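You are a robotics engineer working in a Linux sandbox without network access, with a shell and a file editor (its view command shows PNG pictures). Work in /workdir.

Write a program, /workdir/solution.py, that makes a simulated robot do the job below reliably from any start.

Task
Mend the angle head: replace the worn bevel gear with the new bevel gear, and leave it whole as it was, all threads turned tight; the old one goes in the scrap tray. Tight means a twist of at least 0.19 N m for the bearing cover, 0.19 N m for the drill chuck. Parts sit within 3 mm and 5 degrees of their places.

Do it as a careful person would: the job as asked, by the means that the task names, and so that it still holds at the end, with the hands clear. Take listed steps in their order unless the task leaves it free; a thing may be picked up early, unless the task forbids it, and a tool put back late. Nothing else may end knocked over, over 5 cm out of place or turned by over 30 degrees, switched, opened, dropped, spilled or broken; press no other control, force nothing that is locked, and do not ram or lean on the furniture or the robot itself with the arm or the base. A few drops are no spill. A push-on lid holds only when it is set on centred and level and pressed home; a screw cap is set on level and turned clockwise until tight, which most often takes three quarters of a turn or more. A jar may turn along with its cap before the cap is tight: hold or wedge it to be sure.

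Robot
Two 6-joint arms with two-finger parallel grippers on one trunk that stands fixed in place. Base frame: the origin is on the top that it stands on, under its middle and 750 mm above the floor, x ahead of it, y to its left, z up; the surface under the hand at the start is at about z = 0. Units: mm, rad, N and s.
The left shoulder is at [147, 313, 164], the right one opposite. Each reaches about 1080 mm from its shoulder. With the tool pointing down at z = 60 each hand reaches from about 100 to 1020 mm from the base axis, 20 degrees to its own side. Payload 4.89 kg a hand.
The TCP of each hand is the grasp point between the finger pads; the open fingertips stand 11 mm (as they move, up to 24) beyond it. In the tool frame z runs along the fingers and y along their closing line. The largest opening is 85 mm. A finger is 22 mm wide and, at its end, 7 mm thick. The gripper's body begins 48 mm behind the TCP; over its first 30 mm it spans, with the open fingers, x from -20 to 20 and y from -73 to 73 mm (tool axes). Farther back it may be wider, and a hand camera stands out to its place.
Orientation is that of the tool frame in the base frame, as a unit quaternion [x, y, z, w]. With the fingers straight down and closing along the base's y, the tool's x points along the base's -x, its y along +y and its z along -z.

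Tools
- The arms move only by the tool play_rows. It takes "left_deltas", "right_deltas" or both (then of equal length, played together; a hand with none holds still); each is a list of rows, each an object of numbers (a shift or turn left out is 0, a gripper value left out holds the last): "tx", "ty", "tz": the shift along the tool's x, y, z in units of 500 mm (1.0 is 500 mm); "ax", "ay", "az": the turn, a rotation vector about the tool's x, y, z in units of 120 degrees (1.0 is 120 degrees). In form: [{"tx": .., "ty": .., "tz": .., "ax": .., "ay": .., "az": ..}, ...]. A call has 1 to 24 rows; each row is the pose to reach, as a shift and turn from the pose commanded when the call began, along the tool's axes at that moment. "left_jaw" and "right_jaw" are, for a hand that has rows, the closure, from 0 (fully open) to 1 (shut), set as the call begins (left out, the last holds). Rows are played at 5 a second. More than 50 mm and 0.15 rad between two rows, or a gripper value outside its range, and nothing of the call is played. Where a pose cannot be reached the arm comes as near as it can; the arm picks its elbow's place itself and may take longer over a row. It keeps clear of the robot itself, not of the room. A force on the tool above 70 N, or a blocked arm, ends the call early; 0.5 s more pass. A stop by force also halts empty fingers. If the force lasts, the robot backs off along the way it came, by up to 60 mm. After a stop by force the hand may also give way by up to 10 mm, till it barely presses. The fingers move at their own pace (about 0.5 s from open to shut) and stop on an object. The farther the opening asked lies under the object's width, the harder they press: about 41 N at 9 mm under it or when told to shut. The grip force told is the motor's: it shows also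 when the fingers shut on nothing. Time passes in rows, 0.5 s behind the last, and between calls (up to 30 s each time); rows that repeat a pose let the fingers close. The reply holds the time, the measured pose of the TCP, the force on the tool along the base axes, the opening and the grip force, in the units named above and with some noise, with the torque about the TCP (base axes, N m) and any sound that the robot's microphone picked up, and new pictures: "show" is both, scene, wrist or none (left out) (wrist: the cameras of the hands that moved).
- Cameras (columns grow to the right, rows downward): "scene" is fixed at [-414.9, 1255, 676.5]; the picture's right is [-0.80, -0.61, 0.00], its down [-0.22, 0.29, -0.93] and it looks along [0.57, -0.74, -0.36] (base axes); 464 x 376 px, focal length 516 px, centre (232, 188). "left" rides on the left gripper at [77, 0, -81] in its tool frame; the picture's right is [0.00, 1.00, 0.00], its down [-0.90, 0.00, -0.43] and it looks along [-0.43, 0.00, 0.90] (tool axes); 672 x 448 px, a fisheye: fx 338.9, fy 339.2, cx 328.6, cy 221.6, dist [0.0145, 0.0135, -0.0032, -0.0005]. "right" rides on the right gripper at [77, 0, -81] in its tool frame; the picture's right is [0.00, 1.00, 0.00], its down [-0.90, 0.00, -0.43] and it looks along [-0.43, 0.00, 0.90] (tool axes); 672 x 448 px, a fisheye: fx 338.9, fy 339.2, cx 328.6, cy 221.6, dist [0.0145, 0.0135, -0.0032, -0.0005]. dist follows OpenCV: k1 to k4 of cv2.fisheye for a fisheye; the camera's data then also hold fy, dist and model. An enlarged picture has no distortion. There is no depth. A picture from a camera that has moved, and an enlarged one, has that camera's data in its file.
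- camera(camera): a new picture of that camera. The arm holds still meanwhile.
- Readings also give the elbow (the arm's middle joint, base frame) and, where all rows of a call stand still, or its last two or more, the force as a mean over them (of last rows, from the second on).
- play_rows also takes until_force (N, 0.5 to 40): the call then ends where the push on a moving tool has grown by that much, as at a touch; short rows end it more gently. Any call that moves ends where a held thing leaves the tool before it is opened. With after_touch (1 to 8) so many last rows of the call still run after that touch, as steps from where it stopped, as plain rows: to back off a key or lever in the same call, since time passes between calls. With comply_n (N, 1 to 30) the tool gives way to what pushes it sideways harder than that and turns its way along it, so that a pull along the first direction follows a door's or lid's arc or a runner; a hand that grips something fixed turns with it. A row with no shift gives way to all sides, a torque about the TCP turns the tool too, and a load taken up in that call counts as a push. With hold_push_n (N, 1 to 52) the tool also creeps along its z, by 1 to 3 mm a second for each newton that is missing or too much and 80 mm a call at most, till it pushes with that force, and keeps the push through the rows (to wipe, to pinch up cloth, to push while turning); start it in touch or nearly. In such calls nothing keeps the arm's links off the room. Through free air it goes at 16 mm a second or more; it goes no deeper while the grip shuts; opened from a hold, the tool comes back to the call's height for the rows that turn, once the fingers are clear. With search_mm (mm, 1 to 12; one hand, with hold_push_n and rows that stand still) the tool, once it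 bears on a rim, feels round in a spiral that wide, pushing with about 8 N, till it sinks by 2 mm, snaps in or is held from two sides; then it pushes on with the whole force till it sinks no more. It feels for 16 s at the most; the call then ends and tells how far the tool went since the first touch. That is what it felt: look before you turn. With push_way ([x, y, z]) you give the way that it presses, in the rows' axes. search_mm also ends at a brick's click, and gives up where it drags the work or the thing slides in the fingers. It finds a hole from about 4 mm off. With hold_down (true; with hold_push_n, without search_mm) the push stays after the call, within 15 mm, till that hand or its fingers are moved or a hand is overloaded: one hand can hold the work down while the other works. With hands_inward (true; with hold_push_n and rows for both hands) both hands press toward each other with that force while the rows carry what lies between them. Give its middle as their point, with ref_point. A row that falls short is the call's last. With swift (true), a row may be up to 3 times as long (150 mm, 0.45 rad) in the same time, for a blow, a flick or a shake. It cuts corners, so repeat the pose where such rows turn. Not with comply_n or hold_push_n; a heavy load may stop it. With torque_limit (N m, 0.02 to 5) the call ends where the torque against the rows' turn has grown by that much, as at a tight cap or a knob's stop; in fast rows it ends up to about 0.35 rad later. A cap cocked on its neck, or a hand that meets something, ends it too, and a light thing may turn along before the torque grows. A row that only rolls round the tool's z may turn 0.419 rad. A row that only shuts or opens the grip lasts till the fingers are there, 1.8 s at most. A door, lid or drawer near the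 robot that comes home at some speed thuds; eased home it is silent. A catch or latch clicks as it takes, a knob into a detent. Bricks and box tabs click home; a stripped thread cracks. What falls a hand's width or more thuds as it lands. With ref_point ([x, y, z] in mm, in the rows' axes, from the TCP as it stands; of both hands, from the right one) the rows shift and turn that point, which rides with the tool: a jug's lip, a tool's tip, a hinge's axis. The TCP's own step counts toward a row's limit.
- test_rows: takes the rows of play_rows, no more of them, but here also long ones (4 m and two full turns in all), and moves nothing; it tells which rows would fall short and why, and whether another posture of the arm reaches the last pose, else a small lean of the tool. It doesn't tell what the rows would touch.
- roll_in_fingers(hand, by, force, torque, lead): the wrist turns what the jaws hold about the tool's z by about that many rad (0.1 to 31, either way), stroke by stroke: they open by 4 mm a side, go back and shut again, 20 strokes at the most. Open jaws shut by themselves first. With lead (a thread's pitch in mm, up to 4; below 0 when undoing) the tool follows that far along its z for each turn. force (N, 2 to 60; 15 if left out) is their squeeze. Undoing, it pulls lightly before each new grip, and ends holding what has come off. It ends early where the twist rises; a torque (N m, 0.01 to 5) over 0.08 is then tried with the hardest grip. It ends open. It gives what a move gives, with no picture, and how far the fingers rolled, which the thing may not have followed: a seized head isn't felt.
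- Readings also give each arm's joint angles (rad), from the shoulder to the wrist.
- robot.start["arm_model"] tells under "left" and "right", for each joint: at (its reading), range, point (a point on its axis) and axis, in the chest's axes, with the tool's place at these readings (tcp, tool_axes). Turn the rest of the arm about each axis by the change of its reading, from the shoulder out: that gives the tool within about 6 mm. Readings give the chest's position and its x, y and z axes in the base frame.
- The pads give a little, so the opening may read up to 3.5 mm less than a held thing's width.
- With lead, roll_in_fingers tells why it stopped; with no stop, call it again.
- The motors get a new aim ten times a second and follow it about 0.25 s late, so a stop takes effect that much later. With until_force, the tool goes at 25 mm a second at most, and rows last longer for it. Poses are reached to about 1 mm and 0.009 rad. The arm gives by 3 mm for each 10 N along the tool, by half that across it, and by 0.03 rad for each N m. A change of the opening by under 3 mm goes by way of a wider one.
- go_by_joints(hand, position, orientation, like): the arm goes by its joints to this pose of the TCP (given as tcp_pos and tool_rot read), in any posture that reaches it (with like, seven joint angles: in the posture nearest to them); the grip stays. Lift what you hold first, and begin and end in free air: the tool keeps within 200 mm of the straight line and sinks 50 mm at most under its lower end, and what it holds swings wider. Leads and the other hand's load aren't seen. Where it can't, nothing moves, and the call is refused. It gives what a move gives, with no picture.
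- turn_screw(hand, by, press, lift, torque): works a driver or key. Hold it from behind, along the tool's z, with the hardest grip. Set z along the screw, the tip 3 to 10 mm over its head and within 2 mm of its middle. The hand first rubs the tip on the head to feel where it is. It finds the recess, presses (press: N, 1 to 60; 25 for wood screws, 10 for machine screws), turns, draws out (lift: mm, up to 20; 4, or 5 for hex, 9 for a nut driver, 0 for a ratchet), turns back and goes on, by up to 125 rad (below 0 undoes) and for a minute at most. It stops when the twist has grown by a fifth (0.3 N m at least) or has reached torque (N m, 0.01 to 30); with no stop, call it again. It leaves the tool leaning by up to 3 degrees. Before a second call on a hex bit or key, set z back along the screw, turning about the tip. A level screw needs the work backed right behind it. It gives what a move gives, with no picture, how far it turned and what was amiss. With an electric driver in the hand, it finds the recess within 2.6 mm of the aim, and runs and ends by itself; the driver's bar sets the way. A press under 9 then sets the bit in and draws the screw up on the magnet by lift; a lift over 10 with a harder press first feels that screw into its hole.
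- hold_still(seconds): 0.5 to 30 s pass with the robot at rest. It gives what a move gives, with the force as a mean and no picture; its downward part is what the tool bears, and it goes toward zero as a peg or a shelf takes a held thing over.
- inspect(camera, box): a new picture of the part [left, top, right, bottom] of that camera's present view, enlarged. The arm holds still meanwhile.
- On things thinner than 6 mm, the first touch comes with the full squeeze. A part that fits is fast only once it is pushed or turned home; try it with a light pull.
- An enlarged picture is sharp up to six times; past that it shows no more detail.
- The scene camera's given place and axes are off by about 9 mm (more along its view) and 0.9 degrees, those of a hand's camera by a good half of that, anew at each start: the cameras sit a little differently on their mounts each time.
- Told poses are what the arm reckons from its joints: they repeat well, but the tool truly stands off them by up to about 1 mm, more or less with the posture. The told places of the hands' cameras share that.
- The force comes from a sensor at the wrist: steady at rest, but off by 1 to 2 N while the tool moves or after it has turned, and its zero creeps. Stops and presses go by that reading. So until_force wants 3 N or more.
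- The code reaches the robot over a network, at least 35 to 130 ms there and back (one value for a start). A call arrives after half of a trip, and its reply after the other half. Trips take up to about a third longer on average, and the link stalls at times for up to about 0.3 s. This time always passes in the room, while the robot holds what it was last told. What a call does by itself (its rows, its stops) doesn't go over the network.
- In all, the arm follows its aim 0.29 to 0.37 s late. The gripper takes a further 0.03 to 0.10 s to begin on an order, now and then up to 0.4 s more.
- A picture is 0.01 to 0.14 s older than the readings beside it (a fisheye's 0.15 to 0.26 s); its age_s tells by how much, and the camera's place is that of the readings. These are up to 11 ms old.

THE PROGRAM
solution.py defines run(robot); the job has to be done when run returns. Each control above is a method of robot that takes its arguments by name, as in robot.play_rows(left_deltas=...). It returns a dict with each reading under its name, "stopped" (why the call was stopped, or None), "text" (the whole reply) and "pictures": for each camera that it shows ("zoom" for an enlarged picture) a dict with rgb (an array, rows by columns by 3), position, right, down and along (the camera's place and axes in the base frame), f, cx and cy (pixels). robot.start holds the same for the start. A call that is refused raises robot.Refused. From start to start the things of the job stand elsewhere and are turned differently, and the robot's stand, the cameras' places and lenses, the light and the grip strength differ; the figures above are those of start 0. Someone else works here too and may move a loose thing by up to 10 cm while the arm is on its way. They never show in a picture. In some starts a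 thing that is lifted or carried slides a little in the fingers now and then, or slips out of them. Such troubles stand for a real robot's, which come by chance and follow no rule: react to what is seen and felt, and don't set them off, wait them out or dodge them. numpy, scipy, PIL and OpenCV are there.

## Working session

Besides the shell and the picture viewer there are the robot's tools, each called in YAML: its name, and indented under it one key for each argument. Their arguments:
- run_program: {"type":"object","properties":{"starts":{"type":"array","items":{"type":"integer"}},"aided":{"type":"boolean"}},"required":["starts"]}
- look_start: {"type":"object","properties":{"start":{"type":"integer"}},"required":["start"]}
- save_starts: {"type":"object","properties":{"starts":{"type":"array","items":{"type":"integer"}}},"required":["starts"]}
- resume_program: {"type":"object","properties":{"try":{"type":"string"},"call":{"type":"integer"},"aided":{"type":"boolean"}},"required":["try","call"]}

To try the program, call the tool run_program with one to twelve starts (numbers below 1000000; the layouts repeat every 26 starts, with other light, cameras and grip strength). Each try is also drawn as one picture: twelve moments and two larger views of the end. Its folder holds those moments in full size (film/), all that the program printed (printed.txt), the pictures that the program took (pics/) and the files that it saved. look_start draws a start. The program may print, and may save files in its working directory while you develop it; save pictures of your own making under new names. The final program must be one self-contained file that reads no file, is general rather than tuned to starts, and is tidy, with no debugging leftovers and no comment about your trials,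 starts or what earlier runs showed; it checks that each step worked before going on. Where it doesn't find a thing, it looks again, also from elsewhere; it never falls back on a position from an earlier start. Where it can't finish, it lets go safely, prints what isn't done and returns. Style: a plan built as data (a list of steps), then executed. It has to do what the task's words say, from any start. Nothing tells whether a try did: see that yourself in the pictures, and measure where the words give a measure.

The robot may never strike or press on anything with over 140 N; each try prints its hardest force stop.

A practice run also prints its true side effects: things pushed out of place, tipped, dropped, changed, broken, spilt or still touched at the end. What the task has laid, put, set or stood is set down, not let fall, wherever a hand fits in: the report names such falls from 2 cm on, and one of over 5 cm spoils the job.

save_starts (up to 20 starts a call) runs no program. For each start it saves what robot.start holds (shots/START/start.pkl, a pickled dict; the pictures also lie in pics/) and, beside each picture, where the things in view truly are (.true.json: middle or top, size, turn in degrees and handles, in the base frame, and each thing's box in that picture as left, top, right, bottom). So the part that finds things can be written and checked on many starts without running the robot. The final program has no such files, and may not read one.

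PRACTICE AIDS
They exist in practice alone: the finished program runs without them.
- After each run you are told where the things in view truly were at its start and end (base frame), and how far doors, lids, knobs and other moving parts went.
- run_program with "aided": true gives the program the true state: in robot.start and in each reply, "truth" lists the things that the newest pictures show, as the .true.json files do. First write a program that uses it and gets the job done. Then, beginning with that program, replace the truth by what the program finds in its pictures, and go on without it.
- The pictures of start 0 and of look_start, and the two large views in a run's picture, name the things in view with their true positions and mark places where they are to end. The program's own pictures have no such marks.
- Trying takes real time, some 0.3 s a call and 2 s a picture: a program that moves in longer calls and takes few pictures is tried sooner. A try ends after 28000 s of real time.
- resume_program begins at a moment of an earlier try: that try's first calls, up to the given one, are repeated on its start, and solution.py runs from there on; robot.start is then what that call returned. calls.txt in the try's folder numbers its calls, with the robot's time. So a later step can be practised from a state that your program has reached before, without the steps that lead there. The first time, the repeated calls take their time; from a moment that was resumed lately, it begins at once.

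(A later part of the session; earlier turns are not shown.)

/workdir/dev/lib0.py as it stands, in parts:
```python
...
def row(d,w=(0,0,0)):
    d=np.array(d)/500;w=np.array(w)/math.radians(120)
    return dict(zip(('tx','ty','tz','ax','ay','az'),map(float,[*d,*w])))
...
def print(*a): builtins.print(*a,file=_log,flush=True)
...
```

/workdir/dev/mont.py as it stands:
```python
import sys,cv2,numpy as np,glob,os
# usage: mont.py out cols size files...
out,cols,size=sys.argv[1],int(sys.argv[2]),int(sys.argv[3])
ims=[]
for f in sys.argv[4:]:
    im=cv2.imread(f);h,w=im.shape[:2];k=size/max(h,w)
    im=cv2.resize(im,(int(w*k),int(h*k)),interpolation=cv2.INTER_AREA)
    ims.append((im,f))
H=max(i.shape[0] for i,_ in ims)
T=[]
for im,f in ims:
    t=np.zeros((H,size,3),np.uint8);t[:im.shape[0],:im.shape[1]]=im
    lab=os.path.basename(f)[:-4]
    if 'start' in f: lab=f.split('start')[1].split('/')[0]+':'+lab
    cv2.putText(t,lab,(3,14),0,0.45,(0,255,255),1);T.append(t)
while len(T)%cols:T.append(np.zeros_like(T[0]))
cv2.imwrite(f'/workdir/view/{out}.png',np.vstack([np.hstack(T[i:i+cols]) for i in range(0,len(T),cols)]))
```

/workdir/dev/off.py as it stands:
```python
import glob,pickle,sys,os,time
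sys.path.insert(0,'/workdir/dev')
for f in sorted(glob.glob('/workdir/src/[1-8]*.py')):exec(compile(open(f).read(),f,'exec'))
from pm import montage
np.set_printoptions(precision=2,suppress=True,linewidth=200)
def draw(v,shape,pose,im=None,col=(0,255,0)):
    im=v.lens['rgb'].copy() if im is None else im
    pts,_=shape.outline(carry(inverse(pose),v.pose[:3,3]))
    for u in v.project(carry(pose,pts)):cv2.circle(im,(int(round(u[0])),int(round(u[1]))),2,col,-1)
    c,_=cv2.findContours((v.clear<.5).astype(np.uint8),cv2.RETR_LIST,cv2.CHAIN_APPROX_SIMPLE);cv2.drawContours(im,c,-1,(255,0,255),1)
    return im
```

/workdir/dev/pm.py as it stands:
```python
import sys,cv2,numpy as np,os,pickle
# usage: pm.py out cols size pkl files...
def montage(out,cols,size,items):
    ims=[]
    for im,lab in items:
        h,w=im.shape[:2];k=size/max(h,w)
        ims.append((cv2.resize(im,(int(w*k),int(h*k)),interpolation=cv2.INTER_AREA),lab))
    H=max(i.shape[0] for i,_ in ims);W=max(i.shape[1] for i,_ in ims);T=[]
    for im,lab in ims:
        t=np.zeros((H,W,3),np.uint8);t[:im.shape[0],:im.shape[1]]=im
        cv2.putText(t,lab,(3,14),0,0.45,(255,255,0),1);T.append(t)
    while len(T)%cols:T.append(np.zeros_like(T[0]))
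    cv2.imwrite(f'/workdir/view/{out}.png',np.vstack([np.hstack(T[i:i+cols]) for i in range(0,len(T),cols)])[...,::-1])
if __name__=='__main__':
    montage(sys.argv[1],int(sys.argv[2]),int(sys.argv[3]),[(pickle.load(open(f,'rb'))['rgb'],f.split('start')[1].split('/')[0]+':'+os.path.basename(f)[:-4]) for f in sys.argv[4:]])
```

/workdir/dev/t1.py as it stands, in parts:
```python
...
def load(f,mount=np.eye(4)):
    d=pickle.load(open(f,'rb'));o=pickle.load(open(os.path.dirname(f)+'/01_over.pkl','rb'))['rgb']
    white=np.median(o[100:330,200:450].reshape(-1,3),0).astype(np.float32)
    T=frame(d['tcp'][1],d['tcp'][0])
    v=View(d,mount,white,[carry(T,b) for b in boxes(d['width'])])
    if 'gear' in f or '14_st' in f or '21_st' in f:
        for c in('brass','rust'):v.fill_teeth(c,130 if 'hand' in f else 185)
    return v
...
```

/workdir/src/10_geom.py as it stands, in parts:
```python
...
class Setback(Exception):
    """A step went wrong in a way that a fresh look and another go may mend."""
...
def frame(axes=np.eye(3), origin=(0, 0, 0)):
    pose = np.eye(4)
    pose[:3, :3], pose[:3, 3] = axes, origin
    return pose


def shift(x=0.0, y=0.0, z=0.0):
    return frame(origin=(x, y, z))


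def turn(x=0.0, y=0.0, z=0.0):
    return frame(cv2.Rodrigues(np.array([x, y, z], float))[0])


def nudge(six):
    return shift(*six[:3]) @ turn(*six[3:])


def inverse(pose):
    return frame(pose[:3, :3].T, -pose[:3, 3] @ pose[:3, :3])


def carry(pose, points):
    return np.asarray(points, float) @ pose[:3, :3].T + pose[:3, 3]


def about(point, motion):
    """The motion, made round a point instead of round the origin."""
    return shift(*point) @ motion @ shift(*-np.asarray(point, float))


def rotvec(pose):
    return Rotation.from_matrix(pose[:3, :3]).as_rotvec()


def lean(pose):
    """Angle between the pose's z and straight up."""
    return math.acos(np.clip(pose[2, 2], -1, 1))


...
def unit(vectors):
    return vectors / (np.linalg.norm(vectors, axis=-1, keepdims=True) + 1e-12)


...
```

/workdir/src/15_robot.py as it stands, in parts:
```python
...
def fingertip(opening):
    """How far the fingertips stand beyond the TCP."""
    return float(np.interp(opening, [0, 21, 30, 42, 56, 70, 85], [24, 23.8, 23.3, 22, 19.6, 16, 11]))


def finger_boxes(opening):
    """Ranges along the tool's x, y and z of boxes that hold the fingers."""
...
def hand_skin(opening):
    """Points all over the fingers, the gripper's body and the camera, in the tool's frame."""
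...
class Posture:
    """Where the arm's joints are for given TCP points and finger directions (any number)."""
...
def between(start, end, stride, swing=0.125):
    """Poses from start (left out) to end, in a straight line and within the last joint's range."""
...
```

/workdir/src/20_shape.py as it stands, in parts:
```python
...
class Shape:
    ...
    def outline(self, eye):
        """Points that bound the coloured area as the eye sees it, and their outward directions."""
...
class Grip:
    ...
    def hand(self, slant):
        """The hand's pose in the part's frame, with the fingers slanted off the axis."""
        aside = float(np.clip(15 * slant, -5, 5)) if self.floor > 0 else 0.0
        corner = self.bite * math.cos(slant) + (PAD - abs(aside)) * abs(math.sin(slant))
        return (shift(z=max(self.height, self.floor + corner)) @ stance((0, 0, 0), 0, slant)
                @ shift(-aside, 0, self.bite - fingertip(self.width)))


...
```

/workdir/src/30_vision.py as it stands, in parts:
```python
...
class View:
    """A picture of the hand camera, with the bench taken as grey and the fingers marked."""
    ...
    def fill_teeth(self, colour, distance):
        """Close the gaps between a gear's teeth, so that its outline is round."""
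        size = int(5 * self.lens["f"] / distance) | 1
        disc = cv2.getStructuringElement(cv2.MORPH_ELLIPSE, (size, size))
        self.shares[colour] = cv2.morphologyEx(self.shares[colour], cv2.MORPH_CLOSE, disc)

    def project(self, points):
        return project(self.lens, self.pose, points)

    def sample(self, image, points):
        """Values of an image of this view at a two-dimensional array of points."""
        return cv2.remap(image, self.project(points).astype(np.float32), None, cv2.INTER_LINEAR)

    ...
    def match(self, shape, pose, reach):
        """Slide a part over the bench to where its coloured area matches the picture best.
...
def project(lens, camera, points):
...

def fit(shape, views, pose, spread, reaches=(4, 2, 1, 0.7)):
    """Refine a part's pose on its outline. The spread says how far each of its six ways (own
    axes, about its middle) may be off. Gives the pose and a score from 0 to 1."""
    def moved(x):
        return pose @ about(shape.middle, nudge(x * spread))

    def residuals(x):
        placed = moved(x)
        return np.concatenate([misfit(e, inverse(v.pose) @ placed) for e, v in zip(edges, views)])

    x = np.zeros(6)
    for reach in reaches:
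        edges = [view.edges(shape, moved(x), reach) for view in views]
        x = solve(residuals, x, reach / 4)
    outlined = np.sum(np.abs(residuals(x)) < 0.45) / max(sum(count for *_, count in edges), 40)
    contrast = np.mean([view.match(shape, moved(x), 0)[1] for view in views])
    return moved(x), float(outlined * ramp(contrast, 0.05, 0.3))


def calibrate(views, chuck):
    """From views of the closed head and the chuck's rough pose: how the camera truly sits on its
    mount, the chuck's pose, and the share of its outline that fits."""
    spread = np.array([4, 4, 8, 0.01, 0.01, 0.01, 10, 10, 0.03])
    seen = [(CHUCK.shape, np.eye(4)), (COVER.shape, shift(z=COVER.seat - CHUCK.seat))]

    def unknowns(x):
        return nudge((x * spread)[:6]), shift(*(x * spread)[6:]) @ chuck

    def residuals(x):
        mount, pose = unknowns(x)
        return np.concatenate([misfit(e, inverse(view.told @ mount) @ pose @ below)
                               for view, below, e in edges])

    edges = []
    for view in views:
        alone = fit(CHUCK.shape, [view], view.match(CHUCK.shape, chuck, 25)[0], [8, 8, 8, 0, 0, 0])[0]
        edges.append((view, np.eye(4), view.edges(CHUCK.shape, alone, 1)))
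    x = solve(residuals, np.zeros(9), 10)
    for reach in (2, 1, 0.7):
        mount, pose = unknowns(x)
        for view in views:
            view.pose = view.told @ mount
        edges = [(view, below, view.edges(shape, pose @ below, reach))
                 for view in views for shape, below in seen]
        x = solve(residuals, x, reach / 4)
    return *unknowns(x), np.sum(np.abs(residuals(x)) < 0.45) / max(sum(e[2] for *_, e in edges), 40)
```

```bash
cd /workdir; cat >> src/30_vision.py <<'E'
def best_fit(shape, views, starts, spread):
    """The best fit from any of the starting poses; the first good one will do."""
    best = None, -1.0
    for start, reaches in itertools.product(starts, [(1.5, 0.7), (4, 2, 1, 0.7)]):
        best = max(best, fit(shape, views, start, spread, reaches), key=lambda found: found[1])
        if best[1] > 0.92:
            break
    return best


def leaning(shape, spot, angle, heading, floor=0.0):
    """A part on the floor with its middle over the spot and its axis leaning toward the heading."""
    pose = turn(z=heading) @ turn(y=angle) @ shift(*-shape.middle)
    return shift(*spot[:2], floor - carry(pose, shape.skin)[:, 2].min()) @ pose


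def squared(part, pose):
    """The same pose of a round part, with its y level and the bearing's upper face as its top."""
    middle, axis = carry(pose, part.shape.middle), pose[:3, 2]
    if part is BEARING and axis[2] < 0:
        axis = -axis
    return (shift(*middle) @ turn(z=math.atan2(axis[1], axis[0]))
            @ turn(y=math.acos(np.clip(axis[2], -1, 1))) @ shift(*-part.shape.middle))


def heading_of(pose):
    """Where a squared pose leans to."""
    return math.atan2(-pose[0, 1], pose[1, 1])


def locate(part, views, guess, floor):
    """A loose part's pose in enlarged views (the nearest last), however it lies, and the score."""
    shape, near = part.shape, views[-1]

    def refine(start, resting):
        pose, score = best_fit(shape, views, [start], [5, 5, 5, 0.2, 0.2, 0])
        pose = squared(part, pose)
        rest = min(part.rests, key=lambda angle: abs(angle - lean(pose)))
        if resting or abs(rest - lean(pose)) < 0.2:
            level = leaning(shape, carry(pose, shape.middle), rest, heading_of(pose), floor)
            level, level_score = settle(near.match(shape, level, 8)[0])
            if level_score > score - 0.06:
                return level, level_score
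        return pose, score - 0.06

    def settle(pose):
        """Fit on the floor: only the place and the heading are free."""
        ways = np.zeros((3, 6))
        ways[:2, :3], ways[2, 3:] = 5 * pose[:2, :3], 0.2 * pose[2, :3]
        pose, score = best_fit(shape, [near], [pose], ways)
        others = [best_fit(shape, [view], [pose], ways / 4) for view in views[:-1]]
        return pose, min([score] + [s + 0.1 * (2.5 - gap(p[:3, 3], pose[:3, 3])) for p, s in others])

    if lean(guess) < 0.02:
        found = settle(near.match(shape, guess, 45)[0])
        if found[1] > 0.9:
            return found
    spot, starts = carry(guess, shape.middle), [(near.match(shape, guess, 45)[0], False)]
    for angle in {*part.rests, 0.45, 0.9}:
        headings = np.arange(0, math.tau, 0.315) if 0.1 < angle < 3 else [0]
        matches = [near.match(shape, leaning(shape, spot, angle, h, floor), 45) for h in headings]
        matches.sort(key=lambda found: -found[1])
        starts += [(pose, angle in part.rests) for pose, contrast in matches[:4] if contrast > 0.12]
    return max((refine(*start) for start in starts), key=lambda found: found[1])


E
python3 - <<'E'
s=open('/workdir/src/30_vision.py').read()
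s=s.replace('''def fit(shape, views, pose, spread, reaches=(4, 2, 1, 0.7)):
    """Refine a part's pose on its outline. The spread says how far each of its six ways (own
    axes, about its middle) may be off. Gives the pose and a score from 0 to 1."""
    def moved(x):
        return pose @ about(shape.middle, nudge(x * spread))
''','''def fit(shape, views, pose, ways, reaches=(4, 2, 1, 0.7)):
    """Refine a part's pose on its outline. Each of the ways is a likely error: a shift and a
    turn, in the part's axes and about its middle. Gives the pose and a score from 0 to 1."""
    def moved(x):
        return pose @ about(shape.middle, nudge(x @ ways))
''').replace("x = np.zeros(6)","x = np.zeros(len(ways))").replace("[8, 8, 8, 0, 0, 0]","8 * np.eye(3, 6)").replace("starts, spread):","starts, ways):").replace("start, spread, reaches","start, ways, reaches").replace("[5, 5, 5, 0.2, 0.2, 0]","np.diag([5, 5, 5, 0.2, 0.2, 0])")
open('/workdir/src/30_vision.py','w').write(s)
E
cat > src/40_bench.py <<'E'
# ---------------------------------------------------------------------------- the bench

CELL = 3.0
CORNER = np.array([-150.0, -450.0])
GRID = CORNER + CELL * np.stack(np.mgrid[:300, :450], -1)


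def layer(z):
    return np.dstack([GRID, np.full(GRID.shape[:2], float(z))])


def away(point):
    """Each cell's distance from a point."""
    return np.linalg.norm(GRID - np.asarray(point)[:2], axis=-1)


def cell_of(points):
    index = np.rint((np.asarray(points)[..., :2] - CORNER) / CELL).astype(int)
    return np.clip(index[..., 0], 0, GRID.shape[0] - 1), np.clip(index[..., 1], 0, GRID.shape[1] - 1)


def room(free):
    """Each cell's distance from the nearest cell that isn't free."""
    return CELL * cv2.distanceTransform(free.astype(np.uint8), cv2.DIST_L2, 5)


def blurred(plan, radius):
    return cv2.GaussianBlur(plan, (0, 0), radius / CELL)


def largest(mask):
    labels, count = ndimage.label(mask)
    return labels == 1 + np.bincount(labels.ravel())[1:].argmax() if count else mask


def footprint(points):
    mask = np.zeros(GRID.shape[:2], np.uint8)
    cv2.fillConvexPoly(mask, cv2.convexHull(np.column_stack(cell_of(points)[::-1]).astype(np.int32)), 1)
    return mask > 0


class Bench:
    """What stands where, as plans seen from above."""

    def __init__(self):
        self.axis = None                 # of the spindle
        self.tray = self.plate = self.clutter = np.zeros(GRID.shape[:2], bool)
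        self.poses = {}                  # where each part was last known to be
        mast = np.where(np.abs(GRID[..., 1]) < 35, 4 * (35 - GRID[..., 0]), 0)
        self.fixed = np.max([mast, 130 * (away((0, 0)) < 70), 600 * (away(LEFT_BASE) < 80)], axis=0)

    @staticmethod
    def guess_axis(views):
        """Where a black chuck stands over a blue cover on a green plate, in all of the views."""
        stack = [("black", CHUCK.seat + 25, 10), ("blue", COVER.seat + 10, 14), ("green", 6, 35)]
        score = np.prod([blurred(view.sample(view.shares[colour] * view.clear, layer(z)), radius)
                         for view in views for colour, z, radius in stack], axis=0)
        if score.max() ** (1 / (3 * len(views))) < 0.12:
            raise Setback("the angle head isn't to be seen")
        return GRID.reshape(-1, 2)[score.argmax()]

    def chart(self, views, axis):
        """Enter the head, and whatever else keeps the bench from being bare in all of the views."""
        self.axis = axis
        green = np.max([view.sample(view.shares["green"], layer(5)) for view in views], axis=0) > 0.5
        self.plate = footprint(GRID[largest(green & (away(axis) < 135))])
        ahead = unit(GRID[self.plate].mean(0) - axis)
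        along, aside = (GRID - axis) @ ahead, np.abs((GRID - axis) @ [-ahead[1], ahead[0]])
        body = (away(axis) < 30) | ((along > 0) & (along < 120) & (aside < 25))
        clamp = (along > 62) & (along < 98) & (aside < 45)
        bare = room(~(self.plate | self.tray)) < 25
        for view in views:
            level = view.sample(view.level, layer(0))
            rough = cv2.morphologyEx(level, cv2.MORPH_GRADIENT, np.ones((3, 3))).mean(-1)
            bare |= ((view.sample(view.clear, layer(0)) > 0.99) & (np.ptp(level, axis=-1) < 0.22)
                     & (rough < 0.1) & (level.mean(-1) > -0.8))
            eye = view.pose[:3, 3]
            for part, pose in self.poses.items():
                skin = carry(pose, part.shape.skin)
                shadow = eye + (skin - eye) * eye[2] / (eye[2] - skin[:, 2:])
                bare |= room(~footprint(np.r_[skin, shadow])) < 20
        self.clutter = room(~largest(room(bare) > 24)) > 27
        # Cards that lean away from the robot stand beyond the head, so clutter there rises with depth.
        depth = CELL * np.cumsum(self.clutter & (GRID[..., 0] > GRID[self.plate][:, 0].max()), axis=0)
        self.fixed = np.max([self.fixed, self.clutter * np.clip(2 * depth, 60, 300),
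                             8 * self.plate, 52 * body, 62 * clamp], axis=0)

    def find_tray(self, view):
        """Enter the red tray if the view shows all of it."""
        rim, foot = (view.sample(view.shares["red"], layer(z)) > 0.4 for z in (28, 2))
        cells = GRID[largest(room(ndimage.binary_fill_holes(rim & foot)) > CELL)]
        if len(cells) * CELL ** 2 > 5000:
            middle, size, angle = cv2.minAreaRect(cells.astype(np.float32))
            if 80 < min(size) and 110 < max(size) < 150:
                self.tray = footprint(cv2.boxPoints((middle, np.add(size, 2 * CELL), angle)))
                return True
        return False

    def sightings(self, view, part):
        """Places where a wide view shows a patch of the part's colour and size, the likeliest first."""
        shape = part.shape
        share = view.sample(view.shares[shape.colour] * view.clear, layer(min(shape.height, 20)))
        score = blurred(share, 0.5 * shape.radius) - blurred(share, 1.4 * shape.radius)
        peaks = (score == ndimage.maximum_filter(score, 13)) & (score > 0.1) & (room(self.clutter) < 15)
        if part in self.poses:
            score = score / (1 + away(self.poses[part][:2, 3]) / 300)
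        return list(GRID[peaks][np.argsort(-score[peaks])])

    def floor(self, spot):
        return 4.0 if self.tray[cell_of(spot)] else 8.0 * self.plate[cell_of(spot)]

    def on_spindle(self, part):
        pose = self.poses.get(part)
        return (pose is not None and gap(pose[:2, 3], self.axis) < 4 and lean(pose) < 0.15
                and 30 < pose[2, 3] < SPINDLE_TOP)

    def in_tray(self, part):
        middle = carry(self.poses[part], part.shape.middle)
        return room(self.tray)[cell_of(middle)] > 15 and middle[2] < 28

    def heights(self, without=None):
        """The height of everything but one part, and but what that part sits on on the spindle."""
        heights = np.maximum(self.fixed, np.where(room(self.tray) > 9, 4, 29 * self.tray))
        for part, pose in self.poses.items():
            if part is not without and not (self.on_spindle(part) and self.on_spindle(without)):
                skin = carry(pose, part.shape.skin)
                heights = np.maximum(heights, skin[:, 2].max() * footprint(skin))
        return heights

    def free_spots(self, part, need, count):
        """Spots with so much bare bench round them, or else the most, the nearest to the head first."""
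        space = room((self.heights(part) == 0) & (away(LEFT_BASE) > 110) & (away((0, 0)) > 110))
        cost = away(self.axis) + 12 * np.maximum(need - space, 0)
        cost[(away(SHOULDER) > 850) | (away(SHOULDER) < 450) | (space < 40)] = np.inf
        return spread_out(cost, count, 45)

    def tray_spots(self, part):
        space = room(self.tray & (self.heights(part) < 10))
        return spread_out(np.where(space > 22, -space, np.inf), 7, 14)


def spread_out(cost, count, distance):
    spots = []
    while len(spots) < count and np.isfinite(cost.min()):
        spots.append(GRID.reshape(-1, 2)[cost.argmin()])
        cost = np.where(away(spots[-1]) < distance, np.inf, cost)
    return spots


class Obstacles:
    """Tests poses of the hand against a plan of heights."""

    def __init__(self, heights):
        self.tight, self.loose = (
            cv2.dilate(heights.astype(np.float32), cv2.getStructuringElement(cv2.MORPH_ELLIPSE, (n, n)))
            for n in (3, 9))

    def headroom(self, poses, opening, load=np.zeros((0, 3))):
        """For each pose, the least height of the arm and its load over what is next to them, and
        over what is a little farther off; minus infinity where the arm can't take the pose."""
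        headroom = np.full((2, len(poses)), -np.inf)
        possible = Posture.of(poses).possible
        if possible.any():
            poses = poses[possible]
            skin = np.r_[hand_skin(round(opening)), load]
            points = np.concatenate([skin @ poses[:, :3, :3].transpose(0, 2, 1) + poses[:, None, :3, 3],
                                     Posture.of(poses).skin()], axis=1)
            cells = cell_of(points)
            headroom[:, possible] = [(points[..., 2] - plan[cells]).min(1)
                                     for plan in (self.tight, self.loose)]
        return headroom

    def holds(self, grip, poses, opening, rise=10.0):
        """For each slant at which a part in one of these poses can be gripped and raised so far:
        a cost and the best pose of the hand."""
        options = []
        for rank, pose in enumerate(poses):
            upright = math.sin(lean(pose)) < 0.1
            spins = [turn(z=a) for a in np.linspace(0, math.tau, 24 if upright else 2, endpoint=False)]
            for slant in range(-175, 181, 5):
                if grip.floor < 0 or abs(slant) <= 105:
                    hands = pose @ np.array(spins) @ grip.hand(math.radians(slant))
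                    options += [(rank, slant, hand) for hand in hands if hand[2, 2] < -0.3]
        if not options:
            return {}
        ranks, slants, hands = map(np.array, zip(*options))
        shut = shift(z=fingertip(grip.width) - fingertip(opening))
        tight, loose = self.headroom(hands @ shut, opening)
        raised = Posture.of(shift(z=rise) @ hands)
        cost = (2 * np.arccos(np.minimum(-hands[:, 2, 2], 1)) + 0.1 * np.abs(raised.roll) + 0.1 * ranks
                + 0.5 * (loose < 1) + 0.03 * np.maximum(raised.stretch - EASY_STRETCH, 0))
        usable = np.flatnonzero((tight > 1) & raised.possible)
        return {slants[i]: (cost[i], hands[i]) for i in usable[np.argsort(-cost[usable])]}


E
cat > src/50_arm.py <<'E'
# ---------------------------------------------------------------------------- moving

class Arm:
    """The right arm and its camera. Rows count from the commanded pose, so that is kept as aim."""

    def __init__(self, robot):
        self.robot, self.readings = robot, dict(robot.start)
        self.aim = self.pose
        self.lens = robot.start["pictures"]["right"]
        self.mount, self.grey = np.eye(4), np.full(3, 128.0)
        self.camera = inverse(self.pose) @ self.view(self.lens).told

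    @property
    def pose(self):
        return frame(Rotation.from_quat(self.readings["right_tool_rot"]).as_matrix(),
                     self.readings["right_tcp_pos"])

    @property
    def opening(self):
        return float(np.clip(self.readings["right_width"], 0, 85))

    def twist(self, axis):
        """The torque on the hand round an upright axis, in N m."""
        x, y = (self.pose[:2, 3] - axis) / 1000
        force = self.readings["right_force"]
        return self.readings["right_ft_torque"][2] + x * force[1] - y * force[0]

    def call(self, name, **arguments):
        try:
            reply = getattr(self.robot, name)(**arguments)
        except self.robot.Refused as refusal:
            raise Setback(f"{name} was refused: {refusal}") from None
        self.readings.update(reply)
        return reply

    def view(self, picture):
        fingers = [carry(self.pose, list(itertools.product(*np.add(box, (-0.7, 0.7)))))
                   for box in finger_boxes(self.opening) + [((-20, 20), (-63, 63), (-70, -46))]]
        return View(picture, self.mount, self.grey, fingers)

    def look(self, balance=False):
        """A wide view; with balance, its middle is taken to show mostly bare bench."""
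        picture = self.call("camera", camera="right")["pictures"]["right"]
        if balance:
            self.grey = np.median(picture["rgb"][100:330, 200:450].reshape(-1, 3), axis=0)
        return self.view(picture)

    def zoom(self, point, radius, part):
        """An enlarged view of what lies within the radius of a point."""
        camera = self.pose @ self.camera @ self.mount
        distance = gap(point, camera[:3, 3])
        size = np.array(self.lens["rgb"].shape[1::-1])
        half = int(np.clip(radius * self.lens["f"] / distance, 40, 200))
        middle = np.clip(project(self.lens, camera, point), half, size - half).astype(int)
        box = [int(edge) for edge in (*(middle - half), *(middle + half))]
        view = self.view(self.call("inspect", camera="right", box=box)["pictures"]["zoom"])
        if part in (WORN_GEAR, NEW_GEAR):
            view.fill_teeth(part.shape.colour, distance)
        return view

    def rows(self, poses):
        rows, previous = [], np.zeros(3)
        for pose in poses:
            step = inverse(self.aim) @ pose
            swing = rotvec(step)
            swing = previous = min(swing, swing - math.tau * unit(swing), key=lambda v: gap(v, previous))
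            numbers = np.r_[step[:3, 3] / 500, swing / math.radians(120)]
            rows.append(dict(zip(("tx", "ty", "tz", "ax", "ay", "az"), numbers.round(7).tolist())))
        return rows

    def allows(self, poses):
        """Whether the arm gets through these poses without meeting the robot itself."""
        some = [poses[i] for i in np.unique(np.linspace(0, len(poses) - 1, 16).round().astype(int))]
        return "fall short" not in self.call("test_rows", right_deltas=self.rows(some))["text"]

    def play(self, poses, opening=None, **options):
        """One call's worth of poses. Tells whether a limit given in the options ended it."""
        if opening is not None:
            options["right_jaw"] = float(np.clip(1 - opening / 85, 0, 1))
        reply = self.call("play_rows", right_deltas=self.rows(poses), **options)
        stopped, short = reply["stopped"] or "", "out of reach" in reply["text"]
        if "commanded pose" in stopped or short or "hold_push_n" in options:
            self.aim = self.pose
        elif stopped:
            self.aim = shift(z=self.pose[2, 3] - poses[-1][2, 3]) @ poses[-1]
        else:
            self.aim = poses[-1]
        if short or (stopped and "asked" not in stopped):
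            raise Setback(stopped or "the arm fell short")
        return bool(stopped)

    def move(self, goal, stride=40, **options):
        """Go straight to a pose, so many mm a row."""
        poses = between(self.aim, goal, stride)
        batch = 12 if np.linalg.norm(poses[0, :3, :3] - self.aim[:3, :3]) > 0.09 else 24
        return any(self.play(poses[i:i + batch], **options) for i in range(0, len(poses), batch))

    def feel(self, rise, force):
        """Go up or down slowly; tells whether something stood against it."""
        return self.move(shift(z=rise) @ self.aim, stride=4 if abs(rise) > 30 else 2, until_force=force)

    def jaws(self, opening, rows=1):
        self.play([self.aim] * rows, opening)

    def trust_readings(self, share):
        """In free air, take part of the difference between aim and reading as the aim's error."""
        error = inverse(self.aim) @ self.pose
        self.aim = self.aim @ nudge(share * np.r_[error[:3, 3], rotvec(error)])

    def line_up(self, goal):
        """Go to a pose near by, as exactly as the arm can."""
        for _ in range(4):
            self.play([*between(self.aim, goal, 15), goal])
            if gap(self.pose[:2, 3], goal[:2, 3]) < 0.4:
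                break
            self.trust_readings(0.5)


def fold_left_arm(arm):
    """Tuck the left arm up and swing it back, which turns its shoulder away from the work."""
    model = arm.robot.start["arm_model"]["left"]
    now, back = arm.readings["left_joint angles"][0], 2.2
    for swing in np.linspace(now, back, 1 + math.ceil(abs(back - now) / 1.3)):
        angles = [float(swing), -0.55, 0.0, 1.65, 1.1, math.pi / 2, 0.0]
        pose = shift(*arm.readings["chest position"])
        for axis, point, was, angle in zip(model["axis"], model["point"], model["at"], angles):
            pose = pose @ about(point, turn(*np.multiply(axis, angle - was)))
        pose = pose @ frame(np.transpose(model["tool_axes"]), model["tcp"])
        arm.call("go_by_joints", hand="left", position=pose[:3, 3].tolist(), like=angles,
                 orientation=Rotation.from_matrix(pose[:3, :3]).as_quat().tolist())
    if abs(arm.readings["left_joint angles"][0] - back) > 0.2:
        raise Setback("the left arm didn't swing back")


E
python3 - <<'E'
import sys;sys.path.insert(0,'/workdir/dev')
from off import *
for s in (0,15,7):
    S=pickle.load(open(f'/workdir/shots/{s}/start.pkl','rb'))
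    T=frame(Rotation.from_quat(S['right_tool_rot']).as_matrix(),S['right_tcp_pos']);p=Posture.of(T[None])
    print(p.roll,p.wrist,p.stretch,S['right_joint angles'],S['right_elbow'],p.skin()[0,-9],np.array(S['arm_model']['right']['point'][4])+[0,0,164])
E
```

```text
[0.59] [[ 465.27 -149.83  650.9 ]] [688.7] [0.586, 0.243, 0.0, 1.136, 1.381, 1.571, 0.585] [141.0, -357.9, 576.9] [ 145.02 -363.32  576.53] [ 461.6 -144.5  651. ]
[0.01] [[ 554.66 -416.07  514.1 ]] [606.03] [0.007, 0.255, 0.0, 1.473, 1.728, 1.569, 0.007] [167.0, -411.9, 574.9] [ 167.46 -419.15  575.19] [ 554.2 -409.8  514. ]
[0.74] [[ 400.16 -110.06  631.3 ]] [655.85] [0.738, 0.168, 0.0, 1.281, 1.449, 1.571, 0.738] [106.9, -366.9, 583.1] [ 112.61 -372.07  583.  ] [ 395.6 -105.7  631.3]
```

run_program:
  starts: [0,14,23,15]
  aided: true

```text
start 0: the program ran to its end; ended at 51 s after 55 calls; force stops 0; side effects: none; picture: runs/013_start0/film.png
truly, at the start (base frame, mm): new bevel gear middle [216.0, 324.0, 12.0], turned 1.0 degrees; bearing cover middle [222.0, 460.0, 66.0], turned -90.0 degrees; drill chuck middle [222.0, 460.0, 116.0], turned -90.0 degrees; head scrap top [222.0, 70.0, 4.0], turned -92.0 degrees; leaflet middle [465.0, 378.0, 133.0], turned -94.0 degrees
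truly, at the end (base frame, mm): new bevel gear middle [216.0, 324.0, 12.0], turned 1.0 degrees; bearing cover middle [222.0, 460.0, 66.0], turned -90.0 degrees; drill chuck middle [222.0, 460.0, 116.0], turned -90.0 degrees; head scrap top [222.0, 70.0, 4.0], turned -92.0 degrees; leaflet middle [465.0, 378.0, 133.0], turned -94.0 degrees; scrap tray middle [222.0, 70.0, 14.0], turned -92.0 degrees
Setback in 'find the new bevel gear': the new bevel gear isn't to be found
Setback in 'find the new bevel gear': the new bevel gear isn't to be found
Not done: find the new bevel gear

start 14: the program ran to its end; ended at 23 s after 23 calls; force stops 0; side effects: none; picture: runs/013_start14/film.png
truly, at the start (base frame, mm): new bevel gear middle [203.0, 316.0, 12.0], turned -1.0 degrees; bearing cover middle [222.0, 510.0, 66.0], turned -90.0 degrees; drill chuck middle [222.0, 510.0, 116.0], turned -90.0 degrees; head scrap top [286.0, 216.0, 4.0], turned 8.0 degrees; scrap tray middle [286.0, 216.0, 14.0], turned 8.0 degrees; leaflet middle [470.0, 629.0, 133.0], turned -94.0 degrees
truly, at the end (base frame, mm): new bevel gear middle [203.0, 316.0, 12.0], turned -1.0 degrees; bearing cover middle [222.0, 510.0, 66.0], turned -90.0 degrees; drill chuck middle [222.0, 510.0, 116.0], turned -90.0 degrees; head scrap top [286.0, 216.0, 4.0], turned 8.0 degrees; scrap tray middle [286.0, 216.0, 14.0], turned 8.0 degrees
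Setback in 'measure where the spindle stands': there is no clear way for the hand
Setback in 'measure where the spindle stands': there is no clear way for the hand
Not done: measure where the spindle stands; find the new bevel gear

start 23: the program ran to its end; ended at 34 s after 31 calls; force stops 0; side effects: none; picture: runs/013_start23/film.png
truly, at the start (base frame, mm): new bevel gear middle [244.0, 574.0, 12.0], turned 117.0 degrees; bearing cover middle [222.0, 460.0, 66.0], turned -90.0 degrees; drill chuck middle [222.0, 460.0, 116.0], turned -90.0 degrees; head scrap top [222.0, 70.0, 4.0], turned -92.0 degrees; leaflet middle [540.0, 489.0, 133.0], turned -96.0 degrees; scrap tray middle [222.0, 70.0, 14.0], turned -92.0 degrees
truly, at the end (base frame, mm): new bevel gear middle [244.0, 574.0, 12.0], turned 117.0 degrees; bearing cover middle [222.0, 460.0, 66.0], turned -90.0 degrees; drill chuck middle [222.0, 460.0, 116.0], turned -90.0 degrees; head scrap top [222.0, 70.0, 4.0], turned -92.0 degrees; scrap tray middle [222.0, 70.0, 14.0], turned -92.0 degrees
Done: the new gear is in, the head is closed tight and the worn gear is in the tray.

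start 15: the program ran to its end; ended at 34 s after 29 calls; force stops 0; side effects: none; picture: runs/013_start15/film.png
truly, at the start (base frame, mm): new bevel gear middle [263.0, 362.0, 12.0], turned -150.0 degrees; bearing cover middle [222.0, 460.0, 66.0], turned -90.0 degrees; drill chuck middle [222.0, 460.0, 116.0], turned -90.0 degrees; head scrap top [100.0, 281.0, 4.0], turned -82.0 degrees; wiring chart middle [511.0, -460.0, 163.0], turned -90.0 degrees
truly, at the end (base frame, mm): new bevel gear middle [263.0, 362.0, 12.0], turned -150.0 degrees; bearing cover middle [222.0, 460.0, 66.0], turned -90.0 degrees; drill chuck middle [222.0, 460.0, 116.0], turned -90.0 degrees; head scrap top [100.0, 281.0, 4.0], turned -82.0 degrees; leaflet middle [454.0, 435.0, 133.0], turned -87.0 degrees; scrap tray middle [100.0, 281.0, 14.0], turned -82.0 degrees
Done: the new gear is in, the head is closed tight and the worn gear is in the tray.
```

```bash
cd /workdir; for s in 0 14 23 15; do echo == $s; grep -v STEP runs/013_start$s/log.txt | head -12 | cut -c1-230; done; python3 dev/mont.py a 4 390 runs/013_start{0,14,23,15}/map*.png $(ls runs/013_start0/o*.jpg | head -3) runs/013_start23/o*.jpg
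```

```text
== 0
29.9 c25 calib [-7.9 -3.3  1.8] [ 0.2 -0.   0.2] axis [222.4 459.9  89. ] guess [228. 456.] 0.73 TRUE [222.0, 460.0, 116.0] ln0
33.3 c29 measure v9 new bevel gear far False loc 0.00 [162.   -4.8  15.5] ln0 hd0 TRUE [216.0, 324.0, 12.0] ln0 0.4s
35.4 c33 measure v11 new bevel gear far False loc 0.00 [170.8   2.   15.5] ln0 hd0 TRUE [216.0, 324.0, 12.0] ln0 0.5s
38.0 c37 measure v13 new bevel gear far False loc 0.00 [158.8  -3.3  15.5] ln0 hd0 TRUE [216.0, 324.0, 12.0] ln0 0.5s
38.0 c37 PRINT Setback in 'find the new bevel gear': the new bevel gear isn't to be found
41.8 c43 measure v15 new bevel gear far False loc 0.00 [164.8  -2.   15.5] ln0 hd0 TRUE [216.0, 324.0, 12.0] ln0 0.4s
43.8 c47 measure v17 new bevel gear far False loc 0.00 [167.9  -1.4  15.5] ln0 hd0 TRUE [216.0, 324.0, 12.0] ln0 0.5s
46.6 c51 measure v19 new bevel gear far False loc 0.00 [158.8 -10.2  15.5] ln0 hd0 TRUE [216.0, 324.0, 12.0] ln0 0.5s
46.6 c51 PRINT Setback in 'find the new bevel gear': the new bevel gear isn't to be found
51.1 c55 PRINT Not done: find the new bevel gear
== 14
15.9 c14 PRINT Setback in 'measure where the spindle stands': there is no clear way for the hand
19.2 c19 PRINT Setback in 'measure where the spindle stands': there is no clear way for the hand
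22.9 c23 PRINT Not done: measure where the spindle stands; find the new bevel gear
== 23
29.6 c25 calib [-3.8  0.6 -4.3] [0.  0.3 0.4] axis [222.1 460.2  89. ] guess [225. 444.] 0.71 TRUE [222.0, 460.0, 116.0] ln0
33.1 c29 measure v9 new bevel gear far True loc 1.00 [243.4 574.1  11.5] ln0 hd0 TRUE [244.0, 574.0, 12.0] ln0 0.1s
34.5 c31 PRINT Done: the new gear is in, the head is closed tight and the worn gear is in the tray.
== 15
29.1 c23 calib [-9.4  7.8  0.6] [0.4 0.4 0.5] axis [222.4 459.8  89. ] guess [219. 450.] 0.73 TRUE [222.0, 460.0, 116.0] ln0
32.7 c27 measure v9 new bevel gear far True loc 1.00 [263.2 361.3  11.5] ln0 hd0 TRUE [263.0, 362.0, 12.0] ln0 0.1s
34.3 c29 PRINT Done: the new gear is in, the head is closed tight and the worn gear is in the tray.
```

View /workdir/view/a.png

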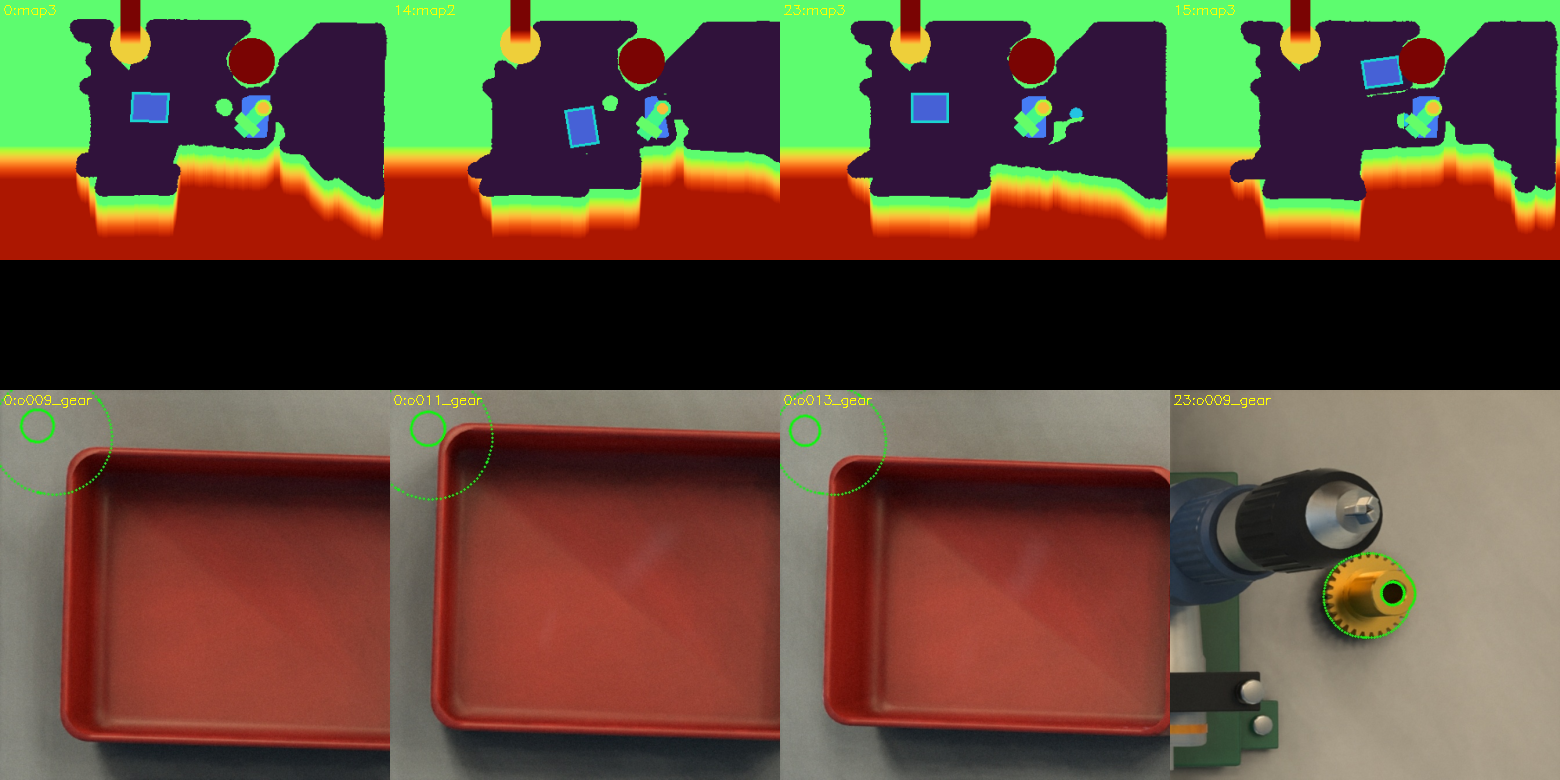

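```bash
cd /workdir; python3 - <<'E'
s=open('src/40_bench.py').read()
i=s.index('    def chart(');j=s.index('    def find_tray(')
s=s[:i]+'''    def chart(self, views, axis):
        """Enter the head, and whatever else keeps the bench from being bare in all of the views."""
        def block(heading, back, front, half_width):
            along, aside = np.moveaxis((GRID - axis) @ turn(z=heading)[:2, :2], -1, 0)
            return (back < along) & (along < front) & (np.abs(aside) < half_width)

        green = np.max([view.sample(view.shares["green"], layer(6)) for view in views], axis=0)
        heading = max(np.arange(0, math.tau, 0.05), key=lambda h: green[block(h, -40, 118, 50)].sum())
        self.axis, self.plate = axis, block(heading, -42, 120, 52)
        head = np.max([8 * self.plate, 6 * block(heading, -34, -6, 77), 6 * block(heading, 84, 112, 77),
                       52 * block(heading, 0, 130, 24), 62 * block(heading, 66, 94, 44),
                       52 * (away(axis) < 30), SPINDLE_TOP * (away(axis) < 6)], axis=0)
        bulk = np.dstack([GRID, np.where(away(axis) < 20, CHUCK.seat + CHUCK.shape.height, head)])[head > 0]
        known, bare = (head > 0) | self.tray, np.zeros(GRID.shape[:2], bool)
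        for view in views:
            level, eye = view.sample(view.level, layer(0)), view.pose[:3, 3]
            rough = cv2.morphologyEx(level, cv2.MORPH_GRADIENT, np.ones((3, 3))).mean(-1)
            bare |= ((view.sample(view.clear, layer(0)) > 0.99) & (np.ptp(level, axis=-1) < 0.22)
                     & (rough < 0.1) & (level.mean(-1) > -0.8))
        known |= footprint(np.r_[bulk, eye + (bulk - eye) * eye[2] / (eye[2] - bulk[:, 2:])])
        bare |= room(~known) < 20
        beyond = room(~ndimage.binary_fill_holes(room(~largest(room(bare) > 24)) < 27))
        self.clutter = room(beyond < 32) < 32
        # Cards that lean away from the robot stand beyond the head, so clutter there rises with depth.
        depth = CELL * np.cumsum(self.clutter & (GRID[..., 0] > GRID[self.plate][:, 0].max()), axis=0)
        self.fixed = np.max([self.robot, head, self.clutter * np.clip(2 * depth, 60, 290)], axis=0)

'''+s[j:]
open('src/40_bench.py','w').write(s)
E
cat >> dev/off.py <<'E'
def lv(f,mount=None):
    d=pickle.load(open(f,'rb'));d['rgb']=np.ascontiguousarray(cv2.imdecode(d['rgb'],1)[...,::-1])
    v=View(d,d['mount'] if mount is None else mount,d['grey'])
    for box in finger_boxes(d['opening'])+[PALM]:v.hide(carry(d['tool'],list(itertools.product(*np.add(box,(-.7,.7))))))
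    return v
PARTS={p.name:p for p in(CHUCK,COVER,BEARING,WORN_GEAR,NEW_GEAR)}
def lstate(f):
    S=pickle.load(open(glob.glob(f)[0],'rb'));b=Bench();vars(b).update(S['bench']);b.fixed=b.fixed.astype(float);b.robot=b.robot.astype(float);b.poses={PARTS[k]:v for k,v in S['poses'].items()};return S,b
def mapim(b,v=None):
    H=b.heights();im=cv2.applyColorMap(np.uint8(255*np.sqrt(np.clip(H/330,0,1))),cv2.COLORMAP_TURBO)[...,::-1].copy()
    if v is not None:
        r=v.sample(v.lens['rgb'],layer(0));im=np.where((H>0)[...,None],im//3+r//3*2,r)
    return im
E
cat > dev/t4.py <<'E'
from off import *
ims=[]
for d in sys.argv[1:]:
    V=[lv(d+'/v%03d.pkl'%i) for i in(2,3)];b=Bench();t=time.time()
    try:
        S,_=lstate(d+'/state03*')
        V=[lv(d+'/v%03d.pkl'%i,S['mount']) for i in(2,3)]
    except IndexError:pass
    ok=[b.find_tray(v) for v in V];ax=b.guess_axis(V);b.chart(V,ax);print(d,ok,ax,GRID[b.tray].mean(0),V[1].lens['truth'].get('scrap tray',{}).get('centre'),b.sightings(V[1],NEW_GEAR),'%.1f'%(time.time()-t))
    ims.append((mapim(b,V[1]),d[-8:]))
montage('a',4,390,ims)
E
python3 dev/t4.py runs/013_*
```

```text
runs/013_start0 [True, True] [225. 447.] [219.  66.] [222.0, 70.0, 14.0] [array([216., 321.])] 0.3
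runs/013_start14 [True, True] [225. 492.] [288. 213.] [286.0, 216.0, 14.0] [array([207., 312.])] 0.3
runs/013_start15 [True, True] [228. 447.] [ 98.57 282.36] [100.0, 281.0, 14.0] [array([264., 360.])] 0.3
runs/013_start23 [True, True] [225. 447.] [222.  69.] [222.0, 70.0, 14.0] [array([243., 567.])] 0.3
```

View /workdir/view/a.png

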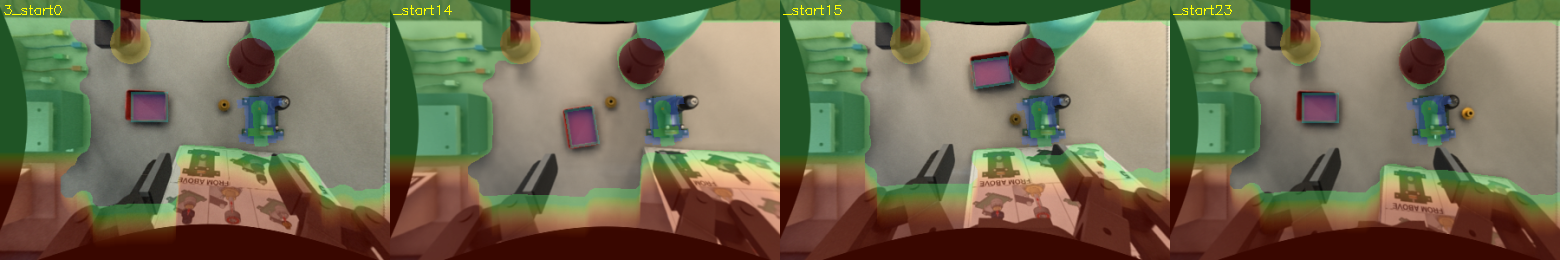

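```bash
cd /workdir; sed -i 's/("black", CHUCK.seat + 25, 10), ("blue", COVER.seat + 10, 14), ("green", 6, 35)/("black", CHUCK.seat + 15, 12), ("blue", COVER.seat, 25), ("green", 6, 50)/' src/40_bench.py; sed -i 's/view.match(CHUCK.shape, chuck, 25)/view.match(CHUCK.shape, chuck, 32)/' src/30_vision.py; python3 dev/t4.py runs/013_*; echo 'ATTEMPTS=3' > dev/x_few.py; dev/build.sh dev/x_few.py
```

```text
runs/013_start0 [True, True] [222. 453.] [219.  66.] [222.0, 70.0, 14.0] [array([216., 321.])] 0.3
runs/013_start14 [True, True] [222. 498.] [288. 213.] [286.0, 216.0, 14.0] [array([207., 312.])] 0.3
runs/013_start15 [True, True] [225. 453.] [ 98.57 282.36] [100.0, 281.0, 14.0] [array([264., 360.])] 0.3
runs/013_start23 [True, True] [225. 453.] [222.  69.] [222.0, 70.0, 14.0] [array([243., 567.])] 0.3
1467 solution.py
```

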